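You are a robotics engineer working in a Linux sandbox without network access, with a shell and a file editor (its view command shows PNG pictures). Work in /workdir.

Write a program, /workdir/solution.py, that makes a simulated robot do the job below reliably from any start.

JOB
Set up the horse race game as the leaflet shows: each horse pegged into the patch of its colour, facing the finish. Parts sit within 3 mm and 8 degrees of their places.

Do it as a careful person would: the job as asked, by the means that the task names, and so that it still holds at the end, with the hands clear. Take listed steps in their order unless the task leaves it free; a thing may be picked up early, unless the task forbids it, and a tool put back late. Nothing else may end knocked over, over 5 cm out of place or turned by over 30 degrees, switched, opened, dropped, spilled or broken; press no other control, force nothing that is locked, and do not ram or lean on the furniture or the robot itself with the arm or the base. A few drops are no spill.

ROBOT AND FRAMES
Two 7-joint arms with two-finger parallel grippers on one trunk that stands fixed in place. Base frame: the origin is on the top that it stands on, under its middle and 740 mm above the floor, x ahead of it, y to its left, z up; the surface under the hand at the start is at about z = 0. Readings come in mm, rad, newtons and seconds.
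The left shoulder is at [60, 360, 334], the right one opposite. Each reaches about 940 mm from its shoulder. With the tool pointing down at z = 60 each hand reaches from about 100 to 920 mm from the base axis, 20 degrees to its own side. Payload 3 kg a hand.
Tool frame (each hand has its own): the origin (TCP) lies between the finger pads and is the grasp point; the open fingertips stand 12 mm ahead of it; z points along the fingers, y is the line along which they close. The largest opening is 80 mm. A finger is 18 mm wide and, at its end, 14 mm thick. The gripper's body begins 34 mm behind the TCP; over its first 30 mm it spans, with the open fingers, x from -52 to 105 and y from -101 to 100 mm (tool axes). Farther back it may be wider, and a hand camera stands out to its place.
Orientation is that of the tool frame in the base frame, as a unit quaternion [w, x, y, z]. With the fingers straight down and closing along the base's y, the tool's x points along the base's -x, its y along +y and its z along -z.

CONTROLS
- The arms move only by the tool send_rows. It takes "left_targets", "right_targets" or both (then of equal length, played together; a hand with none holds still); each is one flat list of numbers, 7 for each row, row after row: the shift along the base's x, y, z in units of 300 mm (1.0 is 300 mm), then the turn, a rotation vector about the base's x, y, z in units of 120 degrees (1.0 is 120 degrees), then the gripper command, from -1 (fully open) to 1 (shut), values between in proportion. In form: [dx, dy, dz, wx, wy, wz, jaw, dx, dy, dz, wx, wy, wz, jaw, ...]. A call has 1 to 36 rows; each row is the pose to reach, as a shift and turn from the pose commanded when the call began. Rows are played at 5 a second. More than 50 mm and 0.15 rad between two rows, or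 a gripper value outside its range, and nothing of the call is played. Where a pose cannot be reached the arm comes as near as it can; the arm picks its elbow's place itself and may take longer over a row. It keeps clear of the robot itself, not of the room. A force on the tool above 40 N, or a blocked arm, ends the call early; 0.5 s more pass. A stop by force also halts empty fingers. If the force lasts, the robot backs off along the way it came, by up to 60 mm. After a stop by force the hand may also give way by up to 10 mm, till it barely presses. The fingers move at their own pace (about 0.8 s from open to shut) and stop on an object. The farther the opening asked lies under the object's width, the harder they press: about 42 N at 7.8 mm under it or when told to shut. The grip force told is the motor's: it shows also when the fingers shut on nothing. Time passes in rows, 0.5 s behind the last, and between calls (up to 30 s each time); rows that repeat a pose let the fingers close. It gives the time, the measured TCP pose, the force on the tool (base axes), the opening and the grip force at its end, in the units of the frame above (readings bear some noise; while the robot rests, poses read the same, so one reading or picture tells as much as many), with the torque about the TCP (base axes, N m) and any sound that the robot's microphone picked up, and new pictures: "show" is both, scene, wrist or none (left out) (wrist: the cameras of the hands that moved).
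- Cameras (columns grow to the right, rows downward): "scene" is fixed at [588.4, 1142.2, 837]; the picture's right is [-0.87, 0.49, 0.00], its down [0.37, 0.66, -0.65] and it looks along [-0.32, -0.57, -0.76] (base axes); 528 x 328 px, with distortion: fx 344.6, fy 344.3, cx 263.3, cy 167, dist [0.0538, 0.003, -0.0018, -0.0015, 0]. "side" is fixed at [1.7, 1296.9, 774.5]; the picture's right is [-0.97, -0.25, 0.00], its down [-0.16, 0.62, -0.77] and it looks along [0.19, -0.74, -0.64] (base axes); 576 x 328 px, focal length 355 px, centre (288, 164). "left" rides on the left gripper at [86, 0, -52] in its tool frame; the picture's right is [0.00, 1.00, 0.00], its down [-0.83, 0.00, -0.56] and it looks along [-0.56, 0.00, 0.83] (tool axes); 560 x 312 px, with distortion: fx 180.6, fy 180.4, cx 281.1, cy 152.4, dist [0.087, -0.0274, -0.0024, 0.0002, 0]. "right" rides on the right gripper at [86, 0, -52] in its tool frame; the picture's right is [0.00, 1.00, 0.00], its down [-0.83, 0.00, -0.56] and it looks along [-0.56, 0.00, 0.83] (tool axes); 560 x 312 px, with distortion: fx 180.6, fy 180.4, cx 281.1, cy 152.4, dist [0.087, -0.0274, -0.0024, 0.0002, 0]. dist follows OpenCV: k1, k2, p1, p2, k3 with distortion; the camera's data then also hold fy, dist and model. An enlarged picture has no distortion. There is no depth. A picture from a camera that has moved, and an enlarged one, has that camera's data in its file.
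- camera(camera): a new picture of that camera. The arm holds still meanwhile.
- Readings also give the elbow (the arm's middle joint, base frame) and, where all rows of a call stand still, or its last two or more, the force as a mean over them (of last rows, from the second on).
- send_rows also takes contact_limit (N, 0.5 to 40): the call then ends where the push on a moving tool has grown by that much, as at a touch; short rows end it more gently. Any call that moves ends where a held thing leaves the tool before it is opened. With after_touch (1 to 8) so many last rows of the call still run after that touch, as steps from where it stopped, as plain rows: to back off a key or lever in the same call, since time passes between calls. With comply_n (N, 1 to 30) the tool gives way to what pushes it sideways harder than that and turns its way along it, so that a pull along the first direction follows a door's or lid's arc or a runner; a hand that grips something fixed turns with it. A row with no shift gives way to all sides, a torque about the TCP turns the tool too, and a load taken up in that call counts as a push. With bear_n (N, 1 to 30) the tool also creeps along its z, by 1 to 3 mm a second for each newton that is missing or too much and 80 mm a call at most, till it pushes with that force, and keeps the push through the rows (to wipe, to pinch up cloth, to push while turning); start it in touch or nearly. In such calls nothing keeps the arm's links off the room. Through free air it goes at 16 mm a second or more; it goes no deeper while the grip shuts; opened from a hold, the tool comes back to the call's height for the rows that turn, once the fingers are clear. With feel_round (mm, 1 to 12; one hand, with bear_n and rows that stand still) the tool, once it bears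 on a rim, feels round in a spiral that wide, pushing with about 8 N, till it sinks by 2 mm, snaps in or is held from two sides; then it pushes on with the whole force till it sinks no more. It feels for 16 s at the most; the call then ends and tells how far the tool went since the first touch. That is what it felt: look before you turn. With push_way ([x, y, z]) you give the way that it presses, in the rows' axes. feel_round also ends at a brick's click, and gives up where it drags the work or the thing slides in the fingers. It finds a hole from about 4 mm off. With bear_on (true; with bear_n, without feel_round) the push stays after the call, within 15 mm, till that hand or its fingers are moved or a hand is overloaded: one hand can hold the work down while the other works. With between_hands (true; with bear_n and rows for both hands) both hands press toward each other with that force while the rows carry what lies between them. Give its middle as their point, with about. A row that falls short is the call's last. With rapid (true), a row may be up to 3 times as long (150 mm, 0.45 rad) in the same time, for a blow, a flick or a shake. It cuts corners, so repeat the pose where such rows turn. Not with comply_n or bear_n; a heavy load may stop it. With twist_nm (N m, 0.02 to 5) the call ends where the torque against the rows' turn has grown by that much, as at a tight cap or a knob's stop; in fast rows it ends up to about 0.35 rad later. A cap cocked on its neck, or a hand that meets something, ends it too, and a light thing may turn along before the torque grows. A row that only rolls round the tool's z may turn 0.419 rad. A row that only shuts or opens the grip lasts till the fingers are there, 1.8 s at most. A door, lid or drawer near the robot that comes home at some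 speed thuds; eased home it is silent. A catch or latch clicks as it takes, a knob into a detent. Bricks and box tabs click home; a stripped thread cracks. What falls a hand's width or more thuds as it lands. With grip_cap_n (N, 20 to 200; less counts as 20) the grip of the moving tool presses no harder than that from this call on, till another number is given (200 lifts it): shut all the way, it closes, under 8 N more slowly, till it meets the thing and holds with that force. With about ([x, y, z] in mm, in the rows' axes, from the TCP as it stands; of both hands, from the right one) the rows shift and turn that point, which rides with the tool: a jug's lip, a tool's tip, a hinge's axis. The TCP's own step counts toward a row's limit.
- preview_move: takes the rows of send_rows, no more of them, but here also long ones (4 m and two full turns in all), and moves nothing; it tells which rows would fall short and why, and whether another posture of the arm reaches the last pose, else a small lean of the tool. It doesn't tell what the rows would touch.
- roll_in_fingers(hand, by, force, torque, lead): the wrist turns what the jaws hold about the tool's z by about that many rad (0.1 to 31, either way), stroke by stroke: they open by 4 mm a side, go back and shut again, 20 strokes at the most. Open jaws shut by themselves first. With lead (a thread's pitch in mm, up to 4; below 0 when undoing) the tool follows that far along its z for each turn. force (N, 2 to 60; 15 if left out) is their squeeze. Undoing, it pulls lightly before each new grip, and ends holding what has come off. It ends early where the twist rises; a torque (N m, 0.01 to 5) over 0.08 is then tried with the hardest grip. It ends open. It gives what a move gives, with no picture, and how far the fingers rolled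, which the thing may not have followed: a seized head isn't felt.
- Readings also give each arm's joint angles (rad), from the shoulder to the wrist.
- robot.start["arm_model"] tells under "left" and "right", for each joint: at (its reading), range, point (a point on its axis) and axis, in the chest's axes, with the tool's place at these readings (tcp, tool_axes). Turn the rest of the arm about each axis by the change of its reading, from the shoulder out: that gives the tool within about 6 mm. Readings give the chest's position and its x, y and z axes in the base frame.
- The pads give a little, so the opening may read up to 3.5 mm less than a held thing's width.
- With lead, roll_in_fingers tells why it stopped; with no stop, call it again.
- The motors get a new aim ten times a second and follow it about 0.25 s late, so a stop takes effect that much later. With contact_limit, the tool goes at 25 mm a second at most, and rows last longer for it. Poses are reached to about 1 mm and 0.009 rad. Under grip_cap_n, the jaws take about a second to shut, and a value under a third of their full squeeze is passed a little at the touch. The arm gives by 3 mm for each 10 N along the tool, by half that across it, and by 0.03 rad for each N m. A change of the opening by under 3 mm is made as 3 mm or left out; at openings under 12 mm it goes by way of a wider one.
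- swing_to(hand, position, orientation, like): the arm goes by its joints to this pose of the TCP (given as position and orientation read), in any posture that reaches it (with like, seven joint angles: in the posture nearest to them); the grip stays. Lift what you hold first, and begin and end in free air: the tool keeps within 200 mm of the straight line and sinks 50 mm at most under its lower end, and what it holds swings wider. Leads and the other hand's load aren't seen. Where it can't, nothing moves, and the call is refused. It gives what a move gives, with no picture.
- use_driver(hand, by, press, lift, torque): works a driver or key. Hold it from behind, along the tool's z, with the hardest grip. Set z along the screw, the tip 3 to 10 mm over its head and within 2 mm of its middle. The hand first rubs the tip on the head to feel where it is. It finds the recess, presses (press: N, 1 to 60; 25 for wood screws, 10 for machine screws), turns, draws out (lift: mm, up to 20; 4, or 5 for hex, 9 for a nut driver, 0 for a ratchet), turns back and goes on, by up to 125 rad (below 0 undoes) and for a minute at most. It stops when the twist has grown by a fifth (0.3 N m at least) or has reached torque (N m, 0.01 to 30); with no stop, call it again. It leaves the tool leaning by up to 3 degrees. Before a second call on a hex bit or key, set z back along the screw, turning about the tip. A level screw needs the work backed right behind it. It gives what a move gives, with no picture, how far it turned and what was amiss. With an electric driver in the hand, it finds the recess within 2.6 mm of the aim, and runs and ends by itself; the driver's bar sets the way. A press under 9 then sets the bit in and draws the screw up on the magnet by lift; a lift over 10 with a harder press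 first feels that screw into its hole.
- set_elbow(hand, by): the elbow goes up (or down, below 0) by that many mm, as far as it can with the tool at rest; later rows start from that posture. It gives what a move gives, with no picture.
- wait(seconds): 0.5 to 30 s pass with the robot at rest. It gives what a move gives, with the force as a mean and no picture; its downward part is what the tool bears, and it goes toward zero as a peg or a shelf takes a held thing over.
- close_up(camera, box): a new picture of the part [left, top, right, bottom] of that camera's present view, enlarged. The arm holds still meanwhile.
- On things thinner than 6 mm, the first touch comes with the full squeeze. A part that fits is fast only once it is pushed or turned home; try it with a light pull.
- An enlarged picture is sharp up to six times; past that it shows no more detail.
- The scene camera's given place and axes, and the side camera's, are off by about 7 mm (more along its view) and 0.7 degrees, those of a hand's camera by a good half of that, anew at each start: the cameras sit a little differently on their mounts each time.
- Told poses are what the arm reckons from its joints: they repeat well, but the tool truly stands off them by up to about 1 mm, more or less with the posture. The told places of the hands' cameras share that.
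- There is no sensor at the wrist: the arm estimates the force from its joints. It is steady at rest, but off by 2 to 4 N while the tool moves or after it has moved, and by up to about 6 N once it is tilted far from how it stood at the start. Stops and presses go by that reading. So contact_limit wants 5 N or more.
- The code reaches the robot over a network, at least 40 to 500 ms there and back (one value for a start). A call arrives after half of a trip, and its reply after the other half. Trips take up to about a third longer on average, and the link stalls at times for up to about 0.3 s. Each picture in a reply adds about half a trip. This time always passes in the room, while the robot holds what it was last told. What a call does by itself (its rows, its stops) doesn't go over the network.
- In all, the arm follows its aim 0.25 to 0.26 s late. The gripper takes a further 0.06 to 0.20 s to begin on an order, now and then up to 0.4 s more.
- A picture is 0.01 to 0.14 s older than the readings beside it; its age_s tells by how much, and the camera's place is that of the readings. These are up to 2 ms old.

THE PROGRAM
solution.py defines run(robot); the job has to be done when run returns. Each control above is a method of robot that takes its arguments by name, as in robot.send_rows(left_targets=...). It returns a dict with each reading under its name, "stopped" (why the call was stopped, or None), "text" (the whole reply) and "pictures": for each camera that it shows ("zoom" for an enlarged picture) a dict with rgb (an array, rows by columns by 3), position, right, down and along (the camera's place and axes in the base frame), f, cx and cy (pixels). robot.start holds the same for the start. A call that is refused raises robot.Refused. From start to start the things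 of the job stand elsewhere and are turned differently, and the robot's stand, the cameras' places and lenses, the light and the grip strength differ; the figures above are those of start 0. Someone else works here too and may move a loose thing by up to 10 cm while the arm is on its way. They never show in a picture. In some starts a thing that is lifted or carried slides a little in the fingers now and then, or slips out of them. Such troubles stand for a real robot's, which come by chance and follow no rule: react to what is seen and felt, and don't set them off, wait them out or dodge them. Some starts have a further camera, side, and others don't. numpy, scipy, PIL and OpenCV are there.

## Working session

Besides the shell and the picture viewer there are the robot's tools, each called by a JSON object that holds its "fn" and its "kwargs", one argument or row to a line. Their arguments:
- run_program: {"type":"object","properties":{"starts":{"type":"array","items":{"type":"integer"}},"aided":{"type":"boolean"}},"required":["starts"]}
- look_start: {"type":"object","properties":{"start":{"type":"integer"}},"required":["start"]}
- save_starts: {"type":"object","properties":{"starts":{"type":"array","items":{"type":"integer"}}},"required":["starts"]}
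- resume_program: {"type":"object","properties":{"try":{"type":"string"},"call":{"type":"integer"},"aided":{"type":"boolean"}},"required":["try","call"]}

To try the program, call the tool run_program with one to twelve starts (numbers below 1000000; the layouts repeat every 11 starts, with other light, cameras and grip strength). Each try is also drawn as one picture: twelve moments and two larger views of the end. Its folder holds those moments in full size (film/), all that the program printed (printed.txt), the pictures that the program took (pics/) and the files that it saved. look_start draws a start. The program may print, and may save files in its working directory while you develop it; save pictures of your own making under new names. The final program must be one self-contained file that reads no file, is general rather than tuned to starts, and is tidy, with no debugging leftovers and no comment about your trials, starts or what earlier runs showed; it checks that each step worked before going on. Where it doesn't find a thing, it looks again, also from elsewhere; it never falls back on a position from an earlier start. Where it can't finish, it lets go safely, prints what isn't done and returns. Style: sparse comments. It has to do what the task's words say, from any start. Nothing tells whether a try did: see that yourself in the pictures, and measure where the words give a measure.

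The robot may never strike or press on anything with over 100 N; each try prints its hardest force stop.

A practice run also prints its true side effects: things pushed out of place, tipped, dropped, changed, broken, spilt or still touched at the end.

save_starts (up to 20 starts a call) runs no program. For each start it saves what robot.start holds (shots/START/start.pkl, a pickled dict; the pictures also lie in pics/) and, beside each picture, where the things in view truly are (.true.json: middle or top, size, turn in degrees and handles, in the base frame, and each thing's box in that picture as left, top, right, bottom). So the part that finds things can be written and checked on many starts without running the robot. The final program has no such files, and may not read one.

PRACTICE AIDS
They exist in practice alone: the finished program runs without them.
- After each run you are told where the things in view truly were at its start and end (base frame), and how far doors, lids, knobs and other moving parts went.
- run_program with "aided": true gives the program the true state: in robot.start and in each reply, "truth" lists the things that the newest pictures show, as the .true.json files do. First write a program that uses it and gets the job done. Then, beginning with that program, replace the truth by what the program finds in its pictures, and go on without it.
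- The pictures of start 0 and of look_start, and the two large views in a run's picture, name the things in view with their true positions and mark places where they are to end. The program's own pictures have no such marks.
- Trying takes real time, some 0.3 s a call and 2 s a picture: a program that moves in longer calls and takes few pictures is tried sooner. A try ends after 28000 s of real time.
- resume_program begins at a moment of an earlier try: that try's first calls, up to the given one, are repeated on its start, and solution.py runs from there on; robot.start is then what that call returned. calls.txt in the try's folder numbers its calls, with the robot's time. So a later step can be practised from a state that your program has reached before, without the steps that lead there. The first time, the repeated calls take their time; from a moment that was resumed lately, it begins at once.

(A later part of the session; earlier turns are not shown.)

```bash
cd /workdir; cat src/e_motion.py src/f_cell.py
```

```text
# ---------------------------------------------------------------- moving an arm

JOINT_PACE = np.array([1, 1, 1, 1, .7, .7, .5])
TRANSIT_GAP = 14
CLUTTER = Box((-100, -2000, 0), (900, 2000, 40))


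class Halt(Exception):
    """A step did not work out."""


class Arm:
    def __init__(self, cell, side):
        self.cell, self.side = cell, side
        self.chain = Chain(cell.robot.start, side)
        self.lens = cell.robot.start["pictures"][side]
        self.cast, self.mount = colour_cast(self.lens["rgb"]), EYE
        self.load = self.hold = self.grasp = None
        self.opening, self.reluctance, self.barred = 80.0, 0, []
        self.read(cell.robot.start)
        self.rest = self.q

    @property
    def other(self):
        return next(arm for arm in self.cell.arms if arm is not self)

    @property
    def is_parked(self):
        return self.travel(self.rest) < .2

    def read(self, reply):
        rotation = Rotation.from_quat(np.roll(reply[self.side + "_orientation"], -1))
        self.T = pose(rotation.as_matrix(), reply[self.side + "_position"])
        self.q = np.array(reply[self.side + "_joint angles"], float)
        self.width = reply[self.side + "_grip_width"]
        if self.load:
            self.load.T = self.T @ self.hold

    def take(self, part, hold):
        self.load, self.hold, self.grasp = part, hold, hold

    def held(self):
        return Hold(self.hold, self.width + 1, 0)

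    def links(self, q=None):
        centres = self.chain.balls(self.chain.frames(self.q if q is None else q))[0]
        return [Ball(centre, radius) for centre, radius in zip(centres, BALLS[:, 4])]

    def hand(self, q=None):
        T = self.T if q is None else self.chain.frames(q)[0, 6]
        return [box.at(T) for box in PALM + fingers(self.width)]

    def body(self):
        return self.links() + self.hand()

    def berth(self, q=None):
        """The arm and the stand as the other arm has to pass them."""
        return KEEP_OFF + [ball.grown(10) for ball in self.links(q)] + self.hand(q)

    def outline(self):
        points = hand_points(self.width, fine=False)
        return np.vstack([points, apply(self.hold, self.load.shape.hull)]) if self.load else points

    def gaps(self, q, points, *groups):
        """For each posture its least gap to the arm itself and to each group of solids."""
        frames = self.chain.frames(q)
        balls, X, radii = self.chain.balls(frames), apply(frames[:, 6], points), BALLS[:, 4]
        own = [np.linalg.norm(X - balls[:, i, None], axis=-1) - radii[i] for i in range(WRIST - 1)]
        own += [np.linalg.norm(balls[:, WRIST:] - balls[:, i, None], axis=-1) - radii[i] - radii[WRIST:] for i in range(ELBOW)]
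        others = [[clearance(solids, X), clearance(solids, balls[:, UPPER_ARM:], 95) - radii[UPPER_ARM:]] for solids in groups]
        return np.column_stack([np.hstack(gaps).min(1) for gaps in [own] + others])

    def room(self, q, points, solids):
        return self.gaps(q, points, solids).min(1)

    def is_free(self, q):
        """Which postures are well up in free air while the other arm rests."""
        return self.room(q, self.outline(), self.cell.solids(self.load) + self.other.berth(self.other.rest) + [CLUTTER]) > TRANSIT_GAP + 6

    def travel(self, q, start=None):
        return np.abs((q - (self.q if start is None else start)) * JOINT_PACE).max(-1)

    def nearest_posture(self, T, like):
        options = self.chain.postures(T[None])[0]
        distance = np.nan_to_num(np.linalg.norm(options - like, axis=1), nan=np.inf)
        return options[distance.argmin()] if distance.min() < 2 else None

    def moved(self, q, up=0, back=0):
        """The posture near q with the tool raised or drawn back, or None."""
        return self.nearest_posture(shift(z=up) @ self.chain.frames(q)[0, 6] @ shift(z=-back), q)

    def folded(self, first, last):
        return np.array([first, -.45, 0, 2.35, 0, 1.24, last])

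    def detours(self, goal):
        ends = [self.q, goal, (self.q + goal) / 2]
        raised = [self.moved(q, rise) for q in ends for rise in (45, 110, 200, 320)]
        facing = [heading(self.chain.frames(q)[0, 6, :3, 3] - self.chain.shoulder) for q in ends[:2]]
        folded = [self.folded(np.radians(a) * self.chain.signs[0], q[6]) for a in facing + [0] for q in ends[:2]]
        eased = [(a + b) / 2 for a, b in zip(ends, (folded[0], folded[3]))]
        return [q for q in raised + folded + eased if q is not None]

    def byways(self, goal):
        """Free postures scattered round both ends of a way and between them."""
        centres = np.repeat([self.q, goal, self.q, goal, (self.q + goal) / 2], 60, 0)
        spread = np.repeat([.12, .12, .35, .35, .5], 60)[:, None] / JOINT_PACE
        q = centres + spread * np.random.default_rng(0).normal(size=centres.shape)
        free = (self.chain.strain(q) < 6) & (self.chain.slack(q).min(1) > .1) & self.is_free(q)
        return [posture for group, keep in zip(np.split(q, 5), np.split(free, 5)) for posture in group[keep][:6]]

    def route(self, goal, between, barred):
        """Those of the postures between through which the goal is reached in free air, or None."""
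        groups, points = (self.cell.solids(self.load), self.other.berth(), [CLUTTER]), self.outline()
        nodes = [self.q, goal] + between
        tight = self.gaps(np.array(nodes[:2]), points, *groups) - 1.5
        if tight[1, :-1].min() < 0:
            return None

        def passable(i, j):
            if any(self.travel(nodes[i], a) + self.travel(nodes[j], b) < .1 for a, b in barred):
                return False
            q = np.linspace(nodes[i], nodes[j], int(self.travel(nodes[j], nodes[i]) / .025) + 3)
            need = np.minimum(*(tight[k] + 40 * self.travel(q, nodes[k])[:, None] for k in (0, 1)))
            return (self.gaps(q, points, *groups) >= np.minimum(need, TRANSIT_GAP)).all()

        queue, reached = [(0, 0, (0,))], set()
        while queue:
            _, cost, path = heapq.heappop(queue)
            last = path[-1]
            if last in reached or (last and not passable(path[-2], last)):
                continue
            if last == 1:
                return [nodes[i] for i in path[1:]]
            reached.add(last)
            for i in set(range(len(nodes))) - reached:
                further = cost + .6 + self.travel(nodes[i], nodes[last])
                heapq.heappush(queue, (further + self.travel(nodes[i], goal), further, path + (i,)))
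        return None

    def legs(self, start, end):
        """Splits a swing so that the tool keeps near the straight line in each leg."""
        track = self.chain.frames(np.linspace(start, end, 9))[:, 6, :3, 3]
        bow = np.linalg.norm(track - np.linspace(track[0], track[-1], 9), axis=1).max()
        if bow < 130 and track[:, 2].min() > min(track[0, 2], track[-1, 2]) - 30:
            return [end]
        return self.legs(start, (start + end) / 2) + self.legs((start + end) / 2, end)

    def trace(self, q):
        """Rows along the track that the tool takes in a swing."""
        track = self.chain.frames(np.linspace(self.q, q, 200))[:, 6]
        steps = np.array([untwist(step) for step in inv(track[:-1]) @ track[1:]])
        length = np.cumsum(np.maximum(np.linalg.norm(steps[:, :3], axis=1) / 36, np.linalg.norm(steps[:, 3:], axis=1) / .11))
        marks = np.linspace(0, length[-1], int(length[-1]) + 2)[1:37]
        return self.rows(track[1:][np.searchsorted(length, marks - 1e-9)])

    def swing(self, q):
        """Goes to a posture by the joints, or by rows where the robot won't swing; False if it will do neither."""
        T = self.chain.frames(q)[0, 6]
        try:
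            reply = self.cell.call("swing_to", hand=self.side, position=T[:3, 3].tolist(), like=q.tolist(),
                                   orientation=np.roll(Rotation.from_matrix(T[:3, :3]).as_quat(), 1).tolist())
        except self.cell.robot.Refused:
            rows = self.trace(q)
            if not self.reaches(rows):
                return False
            reply = self.cell.call("send_rows", **rows)
        self.check(reply)
        return True

    def follow(self, path):
        """Swings through postures till the arm has strayed from them; gives a stretch that was refused, if any."""
        for goal in path:
            start = self.q
            for q in self.legs(start, goal):
                if not self.swing(q):
                    return [(start, goal), (self.q, goal)]
                if self.travel(q) > .2:
                    return []
        return []

    def go(self, goal):
        """Brings the arm to a posture, or one with the same tool pose, through free air; False if there is no way."""
        barred, T = [], self.chain.frames(goal)[0, 6]
        for _ in range(7):
            between = self.detours(goal)
            path = self.route(goal, between, barred) or self.route(goal, between + self.byways(goal), barred)
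            if not path or len(barred) > 6:
                break
            barred += self.follow(path)
            if np.abs(apply(self.T, PALM_CORNERS) - apply(T, PALM_CORNERS)).max() < 8:
                return True
        return False

    def rows(self, poses):
        moves = (poses[:, :3, 3] - self.T[:3, 3]) / 300
        spins = Rotation.from_matrix(poses[:, :3, :3] @ self.T[:3, :3].T).as_rotvec() / np.radians(120)
        return {self.side + "_targets": np.c_[moves, spins, np.full(len(poses), 1 - self.opening / 40)].ravel().tolist()}

    def line(self, goals, step):
        poses = [self.T]
        for goal in goals:
            start, change = poses[-1], untwist(inv(poses[-1]) @ goal)
            count = int(max(np.linalg.norm(change[:3]) / step, np.linalg.norm(change[3:]) / .1)) + 1
            poses += [start @ twist(change * k / count) for k in range(1, count + 1)]
        return self.rows(np.array(poses[1:37]))

    def reaches(self, rows):
        return "fall short" not in self.cell.robot.preview_move(**rows)["text"]

    def slide(self, *goals, step=25, **options):
        """Moves the tool in straight lines; True if it was stopped on the way."""
        reply = self.cell.call("send_rows", **self.line(goals, step), **options)
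        self.check(reply, may_stop=True)
        return bool(reply["stopped"])

    def feel_down(self):
        """Bears down lightly and feels round for a hole."""
        rows = self.rows(np.array([self.T] * 2))
        self.check(self.cell.call("send_rows", **rows, bear_n=10, feel_round=3, push_way=[0, 0, -1]), may_stop=True)

    def rise(self, height):
        self.slide(shift(z=min(height, 12)) @ self.T, shift(z=height) @ self.T)

    def grip(self, opening):
        self.opening = float(opening)
        self.cell.call("send_rows", **{self.side + "_targets": [0] * 6 + [1 - self.opening / 40]})

    def check(self, reply, may_stop=False):
        if self.load and self.width < 3:
            part, self.load = self.load, None
            part.known = False
            raise Halt(f"the {part.name} slipped out")
        if reply["stopped"] and not may_stop:
            raise Halt(f"the {self.side} arm was stopped")

    def choose_rest(self):
        """Folded, and turned as far outwards as the room allows."""
        outward = np.sign(self.chain.shoulder[1]) * self.chain.signs[0]
        options = np.array([self.folded(outward * a, -.8) for a in np.radians([-20, 0, 20, 45, 70, 90])])
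        free = self.room(options, hand_points(80, fine=False), self.cell.bounds()) > 20
        self.rest = options[np.flatnonzero(free).max(initial=0)]

    def park(self):
        return self.is_parked or self.go(self.rest)

    def approach(self, q, up=0, back=0):
        """Goes to above or behind a posture, which is barred from then on if there is no way right up to it."""
        goal = self.moved(q, up, back)
        if goal is None or not self.go(goal) or not self.reaches(self.line(self.chain.frames(q)[:, 6], 25)):
            self.barred.append(q)
            raise Halt(f"the {self.side} arm has no way there")

    def free_postures(self, poses, before, things, robot):
        """For each tool pose the easiest posture that is clear there and at the pose before it, and its cost."""
        options, earlier = self.chain.postures(poses), self.chain.postures(before)
        strain, hand = np.maximum(self.chain.strain(options), self.chain.strain(earlier)), hand_points(20, fine=False)
        strain[self.travel(options, earlier) > .7] = np.inf
        for barred in self.barred:
            strain[self.travel(options, barred) < .2] = np.inf
            strain[np.linalg.norm((poses - self.chain.frames(barred)[0, 6])[:, :3, 3], axis=1) < 80] += 2.5
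        q, cost = options[:, 0].copy(), np.full(len(poses), np.inf)
        for choice in strain.argsort(1).T[[0, 3, 7, 12]]:
            rows = np.flatnonzero(strain[np.arange(len(poses)), choice] < np.minimum(cost, 14))
            if len(rows):
                there, above = options[rows, choice[rows]], earlier[rows, choice[rows]]
                gap = np.min([self.room(there, hand[:0], things), self.room(there, hand, robot), self.room(above, hand, things + robot)], 0)
                trial = strain[rows, choice[rows]] + 2 * crowding(gap * .4, 1.6)
                better = rows[trial < cost[rows]]
                q[better], cost[better] = options[better, choice[better]], trial[trial < cost[rows]]
        return q, cost

    def best_postures(self, poses):
        """For each tool pose the easiest posture and its cost."""
        q = self.chain.postures(poses)
        cost = self.chain.strain(q) + .35 * np.nan_to_num(self.travel(q))
        return q[np.arange(len(q)), cost.argmin(1)], cost.min(1)

    def look(self, points, zoom=None):
        """A picture of the hand's camera that takes in these points."""
        d = apply(inv(self.T @ CAMERA @ self.mount), points)
        ray = d[:, :2] / np.maximum(d[:, 2:], 1)
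        ray *= 1 + .06 * dot(ray, ray).clip(0, 1.5)[:, None]
        uv = ray * self.lens["f"] + [self.lens["cx"], self.lens["cy"]]
        view = View(self.cell.photograph(self.side, uv.min(0) - 4, uv.max(0) + 4, zoom), self.cast, self.mount)
        view.blockers = [box.at(view.tool) for box in PALM[:3] + fingers(self.width)] + self.links()[:WRIST] + self.other.body() + STAND
        return view


# ---------------------------------------------------------------- the table and what is on it

class Thing:
    def __init__(self, name, shape, colour):
        self.name, self.shape, self.colour = name, shape, colour
        self.T, self.known, self.not_at = None, False, []
        self.colours = np.where(shape.colours == "own", colour, shape.colours)
        self.shades = sorted(set(self.colours) - {""})
        self.palette = np.where(self.colours == "", -1, np.searchsorted(self.shades, self.colours))

    @property
    def centre(self):
        return apply(self.T, self.shape.centre)

    def solids(self):
        return [] if self.T is None else [box.at(self.T) for box in self.shape.boxes]


class Cell:
    def __init__(self, robot):
        self.robot = robot
        self.arms = [Arm(self, side) for side in ("left", "right")]
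        self.board, self.leaflet = Thing("board", BOARD, "wood"), Thing("leaflet", LEAFLET, "wood")
        self.blocks = [Thing("block", shape, "wood") for shape in BLOCKS]
        self.parts = ([Thing(f"{colour} horse", HORSE, colour) for colour in PATCHES]
                      + [Thing("fence", FENCE, "white") for _ in range(4)] + [Thing("cup", CUP, "gold")]
                      + [Thing("post", POST, "red") for _ in range(2)] + [Thing("beam", BEAM, "red")])
        self.surveyed = False

    def call(self, control, **arguments):
        reply = getattr(self.robot, control)(**arguments)
        if "left_position" in reply:
            for arm in self.arms:
                arm.read(reply)
        return reply

    def bounds(self):
        """Room that the arms keep out of: the walls, the next game, and where nothing has been looked at yet."""
        wall = self.board.T[1, 3] + 1020 if self.board.known else max(510, self.robot.start["left_position"][1] + 140)
        out = [Box((715, -2000, 0), (900, 2000, 1200)), Box((-500, wall, 0), (900, 2000, 1200))]
        if self.board.T is None:
            return out + [Box((-100, -2000, 0), (800, 2000, 280))]
        x, y = self.board.T[:2, 3]
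        out += [Box((440, -2000, 0), (900, y - 620, 285)), Box((160, -2000, 0), (900, y - 620, 130)),
                Box((160, -2000, 0), (900, y - 470, 35))]
        if self.leaflet.T is None:
            out.append(Box((x + 140, y - 300, 0), (900, y + 300, 275)))
        return out if self.surveyed else out + [Box((-100, -2000, 0), (900, 2000, 115))]

    def floors(self):
        return [solid for thing in [self.board] + self.blocks for solid in thing.solids()]

    def fixtures(self):
        return self.bounds() + self.leaflet.solids()

    def part_solids(self, but=None):
        return [solid for part in self.parts if part is not but for solid in part.solids()]

    def solids(self, but=None):
        return [TABLE] + self.floors() + self.fixtures() + self.part_solids(but)

    def obstructions(self, part):
        return self.floors() + self.leaflet.solids()[:1] + self.part_solids(part)

    def holder(self, part):
        return next((arm for arm in self.arms if arm.load is part), None)

    def sits_in(self, part, name, slot):
        return part.name == name and part.known and not self.holder(part) and part.shape.offset(part.T, self.board.T @ slot) < 3

    def is_seated(self, part):
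        return any(self.sits_in(part, *step) for step in SLOTS)

    def is_filled(self, name, slot):
        return any(self.sits_in(part, name, slot) for part in self.parts)

    def unfilled(self):
        return [(name, slot) for name, slot in SLOTS if not self.is_filled(name, slot)]

    def stands_on(self, part, floor):
        return part.T is not None and not self.holder(part) and floor.solids()[0].distance(part.centre * [1, 1, 0]) < 2

    def move_floor(self, floor, T):
        """Sets the pose of the board or a block, and takes along what stands on it."""
        if floor.T is not None:
            T = max(T @ floor.shape.symmetries, key=lambda option: option[:3, 0] @ floor.T[:3, 0])
            for part in self.parts:
                if self.stands_on(part, floor):
                    part.T = T @ inv(floor.T) @ part.T
        floor.T, floor.known = T, True

    def photograph(self, camera, lo, hi, zoom=None):
        """The part lo to hi of a camera's view, in one enlargement or, at a given zoom, pieced together from several."""
        full = np.array(self.robot.start["pictures"][camera]["rgb"].shape[1::-1], float)
        lo, hi = np.clip(lo, 0, full - 20), np.clip(hi, 20, full)
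        size = full / max(zoom or 1, min(6, (full / (hi - lo)).min()))
        counts = np.ceil((hi - lo - size - 1) / (size - 8)).clip(0).astype(int) + 1
        starts = [np.linspace(a, b - s, n) if n > 1 else [np.clip((a + b - s) / 2, 0, f - s)]
                  for a, b, s, n, f in zip(lo, hi, size, counts, full)]
        tiles = [self.call("close_up", camera=camera, box=[*corner.tolist(), *(corner + size).tolist()])["pictures"]["zoom"]
                 for corner in lattice(*starts)]
        if len(tiles) == 1:
            return tiles[0]
        f = tiles[0]["f"]
        corners = np.array([(np.array([[0, 0], full - 1]) - [t["cx"], t["cy"]]) * f / t["f"] for t in tiles])
        grid = corners.reshape(*counts, 2, 2)
        origin = np.array([grid[0, :, 0, 0].max(), grid[:, 0, 0, 1].max()])
        extent = np.array([grid[-1, :, 1, 0].min(), grid[:, -1, 1, 1].min()]) - origin
        canvas = np.zeros((int(extent[1]), int(extent[0]), 4), np.float32)
        for tile, corner in zip(tiles, corners[:, 0] - origin):
            layer = np.dstack([tile["rgb"], np.ones(tile["rgb"].shape[:2])]).astype(np.float32)
            layer = cv2.warpAffine(layer, np.c_[np.eye(2) * f / tile["f"], corner], canvas.shape[1::-1])
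            shared, filled = (layer[..., 3] > .999) & (canvas[..., 3] > .999), layer[..., 3] > .999
            if shared.sum() > 200:
                layer[..., :3] *= np.median((canvas[shared, :3] + 1) / (layer[shared, :3] + 1), 0)
            canvas[filled] = layer[filled]
        canvas = canvas[..., :3].clip(0, 255).astype(np.uint8)
        return dict(tiles[0], rgb=canvas, cx=-origin[0], cy=-origin[1])
```

```bash
cd /workdir; cat src/h_planning.py src/i_survey.py
```

```text
# ---------------------------------------------------------------- choosing grips

# A hold is the part's pose in the tool frame; a station is where and how an arm takes or leaves the part.
Hold = namedtuple("Hold", "T width cost")
Station = namedtuple("Station", "cost arm hold T q opening closing")
Meeting = namedtuple("Meeting", "giver giving taker taking hold T")
RISE, BACK_OFF, HANDOVER_COST = 60, 55, 5
AJAR = 15

# Closing axis, middle of the gripped spot, width there and a cost.
GRIP_SPOTS = {
    HORSE: [(s * axis, *rest) for s in (1, -1) for axis, *rest in (
        (Y_AXIS, (0, 0, 22), 10, 0), (Y_AXIS, (-10, 0, 23), 10, .5), (Y_AXIS, (10, 0, 24), 10, .4), (Y_AXIS, (17, 0, 31), 10, 1.5),
        (X_AXIS, (0, 0, 22), 62, 1.5), (X_AXIS, (0, 0, -1), 50, .5), (Z_AXIS, (-3, 0, 15), 30.5, 1.5))],
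    FENCE: [(Y_AXIS, (x, 0, z), width, cost + (z - 19) / 20) for z in (19, 25)
            for x, width, cost in ((0, 10, .1), (-24, 8, 0), (24, 8, 0), (-48, 10, 1.5), (48, 10, 1.5))]
    + [(Z_AXIS, (0, 0, 15), 30, .5), (Z_AXIS, (-30, 0, 18.5), 20, .3), (Z_AXIS, (30, 0, 18.5), 20, .3)],
    CUP: [(Y_AXIS, (0, 0, 32), 25.6, 0), (Y_AXIS, (0, 0, 2), 22, .5)],
    POST: [(Y_AXIS, (0, 0, z), 14, cost) for z, cost in ((18, .5), (32, .2), (46, 0), (57, 0), (67, .3))],
    BEAM: [(axis, (x, 0, 14), width, abs(x) / 100) for axis, width in ((Y_AXIS, 16), (Z_AXIS, 26)) for x in (-75, -55, -30, 0, 30, 55, 75)]}
# Roll and yaw by which the hand may be askew to the part, from square on to bold.
SKEWS = [[(0, 0)], list(lattice((0, -4, 4, -8, 8), (0,))), list(lattice((0, -8, 8, -16, 16), (0, -15, 15, -30, 30)))]


@functools.cache
def holds_of(shape):
    holds = []
    for axis, centre, width, cost in GRIP_SPOTS[shape]:
        tools = np.array([frame(axis, np.roll(np.abs(axis), 1), centre) @ turn("y", a) @ shift(z=-depth)
                          for a, depth in lattice(np.arange(0, 360, 15), (0, 4.5, 8.5) + (13,) * bool(axis[2]))])
        X = apply(inv(tools), shape.skin[::3])
        free = np.minimum(clearance(PALM, X, 5) - 3.5, clearance(fingers(width + 1), X, 1)).min(1) > 0
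        holds += [Hold(inv(T), width, cost + (np.linalg.norm(T[:3, 3] - centre) / 8) ** 2) for T in tools[free]]
    return holds


def is_watchable(shape, hold):
    """Whether the hand's camera has an end of the held part in view."""
    d = apply(inv(CAMERA) @ hold, np.array([(x, 0, shape.hi[2]) for x in (shape.lo[0], shape.hi[0])]))
    return shape is not BEAM or (np.abs(d[:, 1]) < .72 * d[:, 2]).any()


def crowding(gap, least):
    return np.where(gap < least, np.inf, 2 * (1 - np.minimum(gap, 9) / 9) ** 2)


def hand_cost(cell, part, tools, opening):
    """A cost for each tool pose that grows as the hand nears anything but the part."""
    X = apply(tools, hand_points(opening))
    others = [apply(other.T, other.shape.hull) for other in cell.parts if other is not part and other.T is not None]
    others = np.vstack(others + [np.zeros((0, 3))])
    others = others[np.linalg.norm(others - tools[:, :3, 3].mean(0), axis=1) < 240]
    return (crowding(clearance([TABLE] + cell.floors(), X, 9).min(1), 1.2) / 2 + crowding(clearance(cell.fixtures(), X, 9).min(1), 1.5)
            + crowding(clearance(PALM + fingers(opening), apply(inv(tools), others), 9).min(1, initial=9), 1.5))


def askew(tools, pivots, roll, yaw):
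    turns = Rotation.from_rotvec(np.radians(yaw) * Z_AXIS) * Rotation.from_rotvec(np.radians(roll) * unit(np.cross(tools[:, :3, 1], Z_AXIS)))
    out = tools.copy()
    out[:, :3, :3], out[:, :3, 3] = turns.as_matrix() @ tools[:, :3, :3], pivots + turns.apply(tools[:, :3, 3] - pivots)
    return out


def approaches(cell, part, T, holds, skews, placing):
    """The free tool poses from above for the part at T: rows of cost, hold number, pose and opening."""
    square = T @ part.shape.symmetries[:, None] @ inv(np.array([hold.T for hold in holds]))
    turns, which = np.nonzero((square[..., 2, 2] < -.45) & (np.abs(square[..., 2, 1]) < .2))
    square, found = square[turns, which], []
    widths = np.array([hold.width for hold in holds])[which]
    for roll, yaw in skews if len(square) else ():
        tools = askew(square, (T if placing else square)[..., :3, 3], roll, yaw)
        cost = abs(roll) / (3 if placing else 5) + abs(yaw) / 8 + 3 * (1 + tools[:, 2, 2]) + placing * 10 * (tools[:, 2, 2] + .68).clip(0)
        wanted = apply(tools, hand_points(10, fine=False))[..., 2].min(1) > 1
        for width, (spare, price) in itertools.product(set(widths), ((7, 0),) if placing else ((14, 0), (7, .8))):
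            rows, opening = np.flatnonzero(wanted & (widths == width)), min(80, width + spare + .6 * abs(yaw) + .3 * abs(roll) * (not placing))
            if len(rows) and (roll or yaw) and not placing:
                rows = rows[clearance(PALM + fingers(opening), apply(inv(tools[rows]) @ T, part.shape.skin[::5]), 3).min(1) > 2]
            for i, near in zip(rows, hand_cost(cell, part, tools[rows], opening)) if len(rows) else ():
                wanted[i] = near > .8
                if near < np.inf:
                    found.append((cost[i] + near + price, which[i], tools[i], opening))
    return found


def stations(cell, part, found, holds, arms, closing=EYE):
    """For each arm and hold the best of the approaches, the cheapest first. Closing is a move that has to follow."""
    best, tools = {}, np.array([row[2] for row in found])
    for arm in arms if found else ():
        q, strain = arm.free_postures(closing @ tools, shift(z=RISE) @ tools, cell.solids(part), arm.other.berth(arm.other.rest))
        totals = strain + arm.reluctance + [row[0] + HANDOVER_COST * (closing is not EYE) for row in found]
        for i in np.argsort(totals)[:np.isfinite(totals).sum()]:
            _, number, tool, opening = found[i]
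            best.setdefault((arm, number), Station(totals[i], arm, holds[number], tool, q[i], opening, closing))
    return sorted(best.values(), key=lambda station: station.cost + station.hold.cost)


def takings(cell, part, holds, boldness):
    pegged = clearance(cell.floors(), apply(part.T, part.shape.hull)).min() < -5
    skews = SKEWS[min(boldness, 2 - pegged) * (not part.shape.is_round)]
    return stations(cell, part, approaches(cell, part, part.T, holds, skews, False), holds, cell.arms)


def hinged_leavings(cell, fence, goal, holds, arms, end):
    """Ways to set a fence ajar, with the peg at one end in its hole, and then to push its other end home."""
    reach = end * PEG_REACH[FENCE]
    yaw = end * AJAR * np.sign((inv(cell.board.T) @ goal)[1, 3])
    T = goal @ shift(reach) @ turn("z", yaw) @ shift(z=3) @ turn("y", end * 4.2) @ shift(-reach)
    if clearance(cell.part_solids(fence), apply(T, FENCE.hull)).min() < 3:
        return []
    free, home = (apply(place, np.array([-1.1 * reach, 0, 25])) * [1, 1, 0] for place in (T, goal))
    closing = shift(*home) @ turn("z", yaw / 2) @ shift(*-free)
    found = [(cost, number, tool, opening) for cost, number, tool, opening in approaches(cell, fence, T, holds, SKEWS[0], True)
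             if np.linalg.norm((tool[:3, 3] - free)[:2]) < 9 and hand_cost(cell, fence, closing @ tool[None], opening + 6) < np.inf]
    return stations(cell, fence, found, holds, arms, closing)


def leavings(cell, part, goal, holds, arms, boldness):
    skews = SKEWS[min(boldness, 1) * (not part.shape.is_round)]
    found = stations(cell, part, approaches(cell, part, goal, holds, skews, True), holds, arms)
    if part.shape is FENCE and boldness and not any(station.cost < HANDOVER_COST + 2 for station in found):
        found += [station for end in (1, -1) for station in hinged_leavings(cell, part, goal, holds, arms, end)]
    return sorted(found, key=lambda station: station.cost + station.hold.cost)


def sharing_costs(shape, first, seconds):
    """How well each second hold goes with the first: costs, and the second's tool pose in the first's frame."""
    tools = first.T @ shape.symmetries[::1 + shape.is_round, None] @ inv(np.array([hold.T for hold in seconds]))
    mine, gap = PALM + fingers(first.width + 10), np.zeros(tools.shape[:2])
    apart = np.linalg.norm(tools[..., :3, 3] - 150 * tools[..., :3, 2] + 150 * Z_AXIS, axis=-1) > 150
    for width in {hold.width for hold in seconds}:
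        rows = np.array([hold.width == width for hold in seconds]) & apart
        gap[rows] = clearance(mine, apply(tools[rows], hand_points(width + 14, fine=False)), 15).min(1, initial=15)
    cost = 1.5 * crowding(gap * .6, 2.5) + .6 * np.abs(tools[..., 2, 2] + .2)
    return cost.min(0), tools[cost.argmin(0), np.arange(len(seconds))]


def meeting(cell, part, giver, first, second, relative):
    """Postures in which the giver, with the first hold, can pass the part on, or None."""
    taker = giver.other
    sweeps = [relative @ shift(z=-back) for back in (0, 15, 35)] + [shift(z=back) @ relative for back in (15, 35)]
    if clearance(PALM + fingers(first.width + 10), apply(np.array(sweeps), hand_points(second.width + 14))).min() < 3.5:
        return None
    wrists = np.array([-200 * Z_AXIS, apply(relative, -200 * Z_AXIS)])
    across = unit(wrists[1] - wrists[0]) * np.sign(taker.chain.shoulder[1])
    middle = relative[:3, 3] / 2
    up = wrists.mean(0) - middle + [1, .1, 0]
    local = inv(frame(across, unit(up - (up @ across) * across), middle))
    board = cell.board.T[1, 3]
    places = lattice((300, 390, 480), np.linspace(0, .8 * board, 2 + int(abs(board) / 150)), (190, 260, 340), (-35, 0, 35), (0, 35, 70))
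    tools = np.array([shift(x, y, z) @ turn("z", yaw) @ turn("y", -pitch) @ local for x, y, z, yaw, pitch in places])
    solids = cell.solids(part)
    giving, cost = giver.free_postures(tools, tools @ shift(z=-BACK_OFF), solids, KEEP_OFF)
    taking, strain = taker.free_postures(tools @ relative, tools @ relative @ shift(z=-BACK_OFF), solids, KEEP_OFF)
    cost = .5 * (cost + strain) + (places[:, 2] - 190) / 200 + np.abs(places[:, 1] - board) / 500
    laden = np.vstack([hand_points(first.width + 10, fine=False), apply(first.T, part.shape.hull)])
    for i in np.argsort(cost)[:min(40, np.isfinite(cost).sum())]:
        sides = (giver, giving[i], laden, taking[i]), (taker, taking[i], hand_points(second.width + 14, fine=False), giving[i])
        if all(arm.room(q, points, solids + KEEP_OFF + arm.other.links(opposite)[:WRIST + 2])[0] > 22 for arm, q, points, opposite in sides):
            return Meeting(giver, giving[i], taker, taking[i], second, relative)
    return None


def relays(cell, part, starts, ends):
    """Ways from a start to an end by one or two hand-overs: their costs, ends and hand-overs, the cheapest first."""
    shape, holds, ways = part.shape, holds_of(part.shape), []
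    for start in starts[:30]:
        others = [end for end in ends if end.arm is not start.arm][:60]
        for end, cost, relative in zip(others, *sharing_costs(shape, start.hold, [end.hold for end in others])) if others else ():
            ways.append((HANDOVER_COST + cost + end.hold.cost, start, end, [(start.arm, start.hold, end.hold, relative)]))
    if min((way[0] + way[1].cost + way[2].cost for way in ways), default=np.inf) > 3.2 * HANDOVER_COST:
        prices = np.array([hold.cost for hold in holds])
        for arm in cell.arms:
            firsts, lasts = ([(s, *sharing_costs(shape, s.hold, holds)) for s in [s for s in side if s.arm is arm][:10]] for side in (starts, ends))
            for (start, there, outward), (end, back, inward) in itertools.product(firsts, lasts):
                i = np.argmin(there + back + prices)
                steps = [(arm, start.hold, holds[i], outward[i]), (arm.other, holds[i], end.hold, inv(inward[i]))]
                ways.append((2 * HANDOVER_COST + there[i] + back[i] + prices[i] + end.hold.cost, start, end, steps))
    ways = [(cost + start.cost + start.hold.cost + end.cost, start, end, steps) for cost, start, end, steps in ways]
    return sorted((way for way in ways if way[0] < np.inf), key=lambda way: way[0])


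def plan(cell, part, goal):
    """The cheapest way to bring the part to its goal: its cost and the stations and meetings on it, none if there is no way."""
    holds, holder, best = holds_of(part.shape), cell.holder(part), (np.inf, [])
    for boldness, enough in enumerate((7, 30, 0)):
        if holder:
            starts = [Station(0, holder, holder.held(), None, None, None, None)]
            ends = leavings(cell, part, goal, [starts[0].hold], [holder], boldness)
        else:
            starts, ends = takings(cell, part, holds, boldness), []
        if not ends or ends[0].cost > 2 * HANDOVER_COST:
            ends += leavings(cell, part, goal, [hold for hold in holds if is_watchable(part.shape, hold.T)], cell.arms, boldness)
        direct = [(start.cost + start.hold.cost + end.cost, [start, end]) for start in starts for end in ends
                  if start.arm is end.arm and start.hold is end.hold]
        best = min(direct + [best], key=lambda way: way[0])
        for cost, start, end, steps in relays(cell, part, starts, ends)[:12] if boldness and best[0] > 2 * HANDOVER_COST else ():
            meetings = [meeting(cell, part, *step) for step in steps] if cost < best[0] else [None]
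            if all(meetings):
                best = cost, [start, *meetings, end]
        if best[0] < enough:
            break
    return best


# ---------------------------------------------------------------- looking round

Outlook = namedtuple("Outlook", "arm q cost shown")
SURE, BORNE_OUT, OUTLOOK_HEIGHT = .6, .42, 325


def outlooks(cell, spots, earlier):
    """Postures high over the table, each with the spots that it shows well and from a side not yet taken."""
    lo, hi = spots.min(0), spots.max(0)
    more = max(0, 200 - (hi[1] - lo[1]) / 2)
    poses = np.array([shift(x, y, OUTLOOK_HEIGHT) @ turn("z", bearing) @ DOWNWARD @ turn("y", tilt) for x, y, bearing, tilt in
                      lattice((200, 330, 460), span(lo[1] - more, hi[1] + more, 130), np.arange(0, 360, 45), (0, -14))])
    taken, found = [unit(view.eye - spots) * view.shows(spots)[:, None] for view in earlier], []
    for arm in cell.arms:
        q, cost = arm.best_postures(poses)
        easy = np.flatnonzero(cost < 4)
        for i in easy[arm.is_free(q[easy])] if len(easy) else ():
            camera = poses[i] @ CAMERA
            d, ray = apply(inv(camera), spots), camera[:3, 3] - spots
            shown = (np.abs(d[:, 0]) < .98 * d[:, 2]) & (d[:, 1] > -.66 * d[:, 2]) & (d[:, 1] < .12 * d[:, 2]) & (dot(ray, ray) < 580 ** 2)
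            for side in taken:
                shown &= dot(side, unit(ray)) < .9
            shown[shown] = ~hidden(STAND + cell.leaflet.solids()[:1], spots[shown], camera[:3, 3])
            found.append(Outlook(arm, q[i], cost[i] + arm.reluctance, shown))
    return found


def tour(cell, spots, earlier=(), most=7):
    """Pictures from above that together show the spots."""
    options, wanted, views = outlooks(cell, spots, earlier), np.ones(len(spots), bool), []
    while options and len(views) < most:
        options.sort(key=lambda option: (option.shown & wanted).sum() / (8 + option.cost - option.arm.other.is_parked))
        arm, q, _, shown = options.pop()
        new = spots[shown & wanted]
        if len(new) <= len(spots) / 150:
            break
        if arm.other.park() and arm.go(q):
            views.append(arm.look(np.vstack(new[:, None] + lattice((-45, 45), (-45, 45), (-15, 40))), 3))
            wanted &= ~(shown & views[-1].shows(spots))
    return views


def spots_round(cell, centre, reach):
    """Places on the table, within reach of a centre along x and y, where a part may be."""
    lo, hi = np.maximum(centre[:2] - reach, [20, -2000]), np.minimum(centre[:2] + reach, [630, 2000])
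    spots = lattice(span(lo[0], hi[0], 25), span(lo[1], hi[1], 25), (15,))
    return spots[(clearance(STAND, spots) > 20) & (clearance(cell.leaflet.solids(), spots) > 13)]


def table_spots(cell):
    return spots_round(cell, cell.board.centre + [0, 20, 0], np.array([400, 490]))


def glimpse_board(cell):
    """The likeliest pose of the board by the fixed cameras."""
    best = Find(0, None)
    for camera in sorted({"scene", "side"} & set(cell.robot.start["pictures"])):
        if best.score < SURE + .15:
            picture = cell.photograph(camera, np.zeros(2), np.full(2, 1000.))
            view = View(picture, colour_cast(picture["rgb"]), blockers=STAND + [solid for arm in cell.arms for solid in arm.body()])
            best = max([best] + search(cell.board, [Plan(view, (0, -900), (750, 900), 4)], spots=4), key=lambda find: find.score)
    return best


def find_board(cell):
    """Finds the board with a hand's camera, first near where it is thought to be."""
    views = []
    for reach, most in ((170, 1), (260, 3), (600, 5)):
        centre = cell.board.centre
        views += tour(cell, spots_round(cell, centre, reach), views, most)
        plans = [Plan(view, (0, centre[1] - reach - 200), (750, centre[1] + reach + 200), 4) for view in views]
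        finds = search(cell.board, plans, blockers=cell.part_solids(), spots=4)
        if finds and finds[0].score > SURE:
            cell.move_floor(cell.board, finds[0].T)
            return views
    raise Halt("the board was not found")


def tool_pose_to_see(target, distance, elevation, bearing):
    """The tool pose that has the target a little above the middle of the picture."""
    return (shift(*target) @ turn("z", bearing) @ turn("y", elevation) @ shift(-distance)
            @ turn("y", -52) @ DOWNWARD @ shift(*-CAMERA[:3, 3]))


def align_camera(arm, count, give):
    """Learns how the hand's camera sits from pictures of the board, taken from several sides."""
    cell, views, taken = arm.cell, [], []
    near = np.clip(apply(inv(cell.board.T), arm.chain.shoulder)[0], -70, 70)
    distances, elevations, bearings = lattice((230, 290, 380), (38, 50, 65, 80), np.arange(0, 360, 20)).T
    arm.other.park()
    for along, across in ((1, 0), (.2, 0), (1, 30), (.6, -30))[:count]:
        target = apply(cell.board.T, np.array([near * along, across, 0]))
        q, cost = arm.best_postures(np.array([tool_pose_to_see(target, *way) for way in zip(distances, elevations, bearings)]))
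        cost += 2 * (distances > 300) + 1.5 * (elevations < 45) + sum(3 * np.cos(np.radians(bearings - old)).clip(0) ** 2 for old in taken)
        for i in np.argsort(cost)[:25]:
            if cost[i] < 10 and arm.is_free(q[i])[0] and arm.go(q[i]):
                taken.append(bearings[i])
                views.append(arm.look(target + lattice((-1, 1), (-1, 1), (0,)) * distances[i] / 4))
                break
    result = calibrate(views, cell.board.T, give)
    if result:
        arm.mount, cell.board.T = result
    return bool(result)


def is_doubtful(thing, plans, blockers):
    """Whether the pictures show the place of a thing well, but not the thing."""
    if max(plan.worth(thing.centre, thing.shape.size / 3) for plan in plans) < .6:
        return False
    find = judge(thing, thing.T, plans, blockers)
    return find.score < SURE - .1 or thing.shape.offset(find.T, thing.T) > 6


def check_seat(cell, part, seat, views):
    """Whether the pictures show the part down in this seat or standing on its rims; if so, its pose is noted."""
    shape, reach, blockers = part.shape, PEG_REACH[part.shape], cell.obstructions(part)
    shares = [view.shows(apply(seat, shape.skin[::20]), blockers).mean() for view in views]
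    views = [view for view, share in zip(views, shares) if share > max(.15, .7 * max(shares))]
    leans = [shift(z=PEG / 2) @ turn("y", np.degrees(np.arcsin(side * PEG / (2 * reach)))) for side in (1, -1) if reach]
    fits = [refine(shape, seat @ guess, views, (2, 2, 1, .5, .5, 1), seat, blockers=blockers) for guess in [EYE, shift(z=PEG)] + leans]
    T, support = max(fits, key=lambda fit: fit[1])
    if fits[0][1] > max(BORNE_OUT, support - .06) and shape.offset(fits[0][0], seat) < 4:
        part.T = seat
    elif support > BORNE_OUT + .1:
        part.T = T
    else:
        return False
    return True


def find_fixtures(cell, views):
    x, y = cell.board.centre[:2]
    if cell.leaflet.T is None:
        finds = search(cell.leaflet, [Plan(view, (x + 140, y - 400), (720, y + 400), 4) for view in views], spots=3)
        cell.leaflet.T = finds[0].T if finds and finds[0].score > .45 else None
    sheet = cell.leaflet.solids()[:1]
    blockers = sheet + cell.part_solids()
    plans = [Plan(view, (-60, y - 520), (720, y + 600), 4, sheet, [cell.board]) for view in views]
    for block in cell.blocks:
        if not block.known or is_doubtful(block, plans, blockers):
            finds = search(block, plans, blockers=blockers, spots=3)
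            if finds and finds[0].score > .45:
                cell.move_floor(block, finds[0].T)


def take_stock(cell, views):
    """Checks what is known against the pictures, and searches them for whatever is missing."""
    find_fixtures(cell, views)
    y, floors, sheet = cell.board.centre[1], cell.floors(), cell.leaflet.solids()[:1]
    known, finds = [cell.board], {}
    plans = [Plan(view, (-60, y - 560), (720, y + 620), 2, sheet, known) for view in views]
    for part in cell.parts:
        if part.known and not cell.holder(part) and not cell.is_seated(part):
            part.known = not is_doubtful(part, plans, floors + sheet)
    for name, slot in cell.unfilled() if cell.surveyed else ():
        lost = [part for part in cell.parts if part.name == name and not part.known]
        if lost and not any(part.known and part.shape.offset(part.T, cell.board.T @ slot) < 15 for part in cell.parts):
            lost[0].known = check_seat(cell, lost[0], cell.board.T @ slot, views)
    known += [part for part in cell.parts if part.known]
    for part in [part for part in cell.parts[::-1] if not part.known]:
        if part.name not in finds:
            spots = {FENCE: 20, POST: 8}.get(part.shape, 10 if part.colour == "black" else 4)
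            finds[part.name] = search(part, plans, floors, floors + sheet, spots)
        taken = [solid for other in known[1:] for solid in other.solids()]
        for score, T in finds[part.name]:
            refuted = any(np.linalg.norm(apply(T, part.shape.centre) - spot) < 15 for spot in part.not_at)
            if score > SURE + .2 * refuted and (clearance(taken, apply(T, part.shape.hull)) < 0).mean() < .1:
                part.T, part.known = T, True
                known.append(part)
                break


def hunt(cell, part, views=()):
    """Looks for a part, first round its last place, then all over the table and from other sides."""
    regions = [] if part.T is None else [spots_round(cell, part.centre, 125)]
    last, part.T, part.known = part.T, None, False
    for spots in regions + [table_spots(cell)] * 2:
        views = [*tour(cell, spots, views), *views]
        take_stock(cell, views)
        if part.known:
            return
        if last is not None:
            part.not_at.append(apply(last, part.shape.centre))
    raise Halt(f"the {part.name} was not found")


def get_ready(cell):
    """Finds the board, learns the hands' cameras and surveys the table."""
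    glimpse = glimpse_board(cell)
    for arm in cell.arms:
        if arm.T[2, 3] < OUTLOOK_HEIGHT:
            arm.rise(OUTLOOK_HEIGHT + 10 - arm.T[2, 3])
    for arm in cell.arms:
        arm.choose_rest()
        arm.park()
    if glimpse.score < SURE:
        glimpse = max(glimpse, glimpse_board(cell), key=lambda find: find.score)
    if glimpse.T is None:
        raise Halt("the board was not found")
    cell.board.T = glimpse.T
    for _ in range(3):
        find_board(cell)
        for arm in cell.arms:
            arm.choose_rest()
        near, far = sorted(cell.arms, key=lambda arm: abs(arm.chain.shoulder[1] - cell.board.centre[1]))
        if align_camera(near, 4, 30):
            break
    else:
        raise Halt("the board could not be measured")
    far.reluctance = 0 if align_camera(far, 3, .5) else 4
    views = []
    for _ in range(2):
        if cell.leaflet.T is None or not all(thing.known for thing in cell.blocks + cell.parts):
            views += tour(cell, table_spots(cell), views)
            take_stock(cell, views)
    cell.surveyed = True
```

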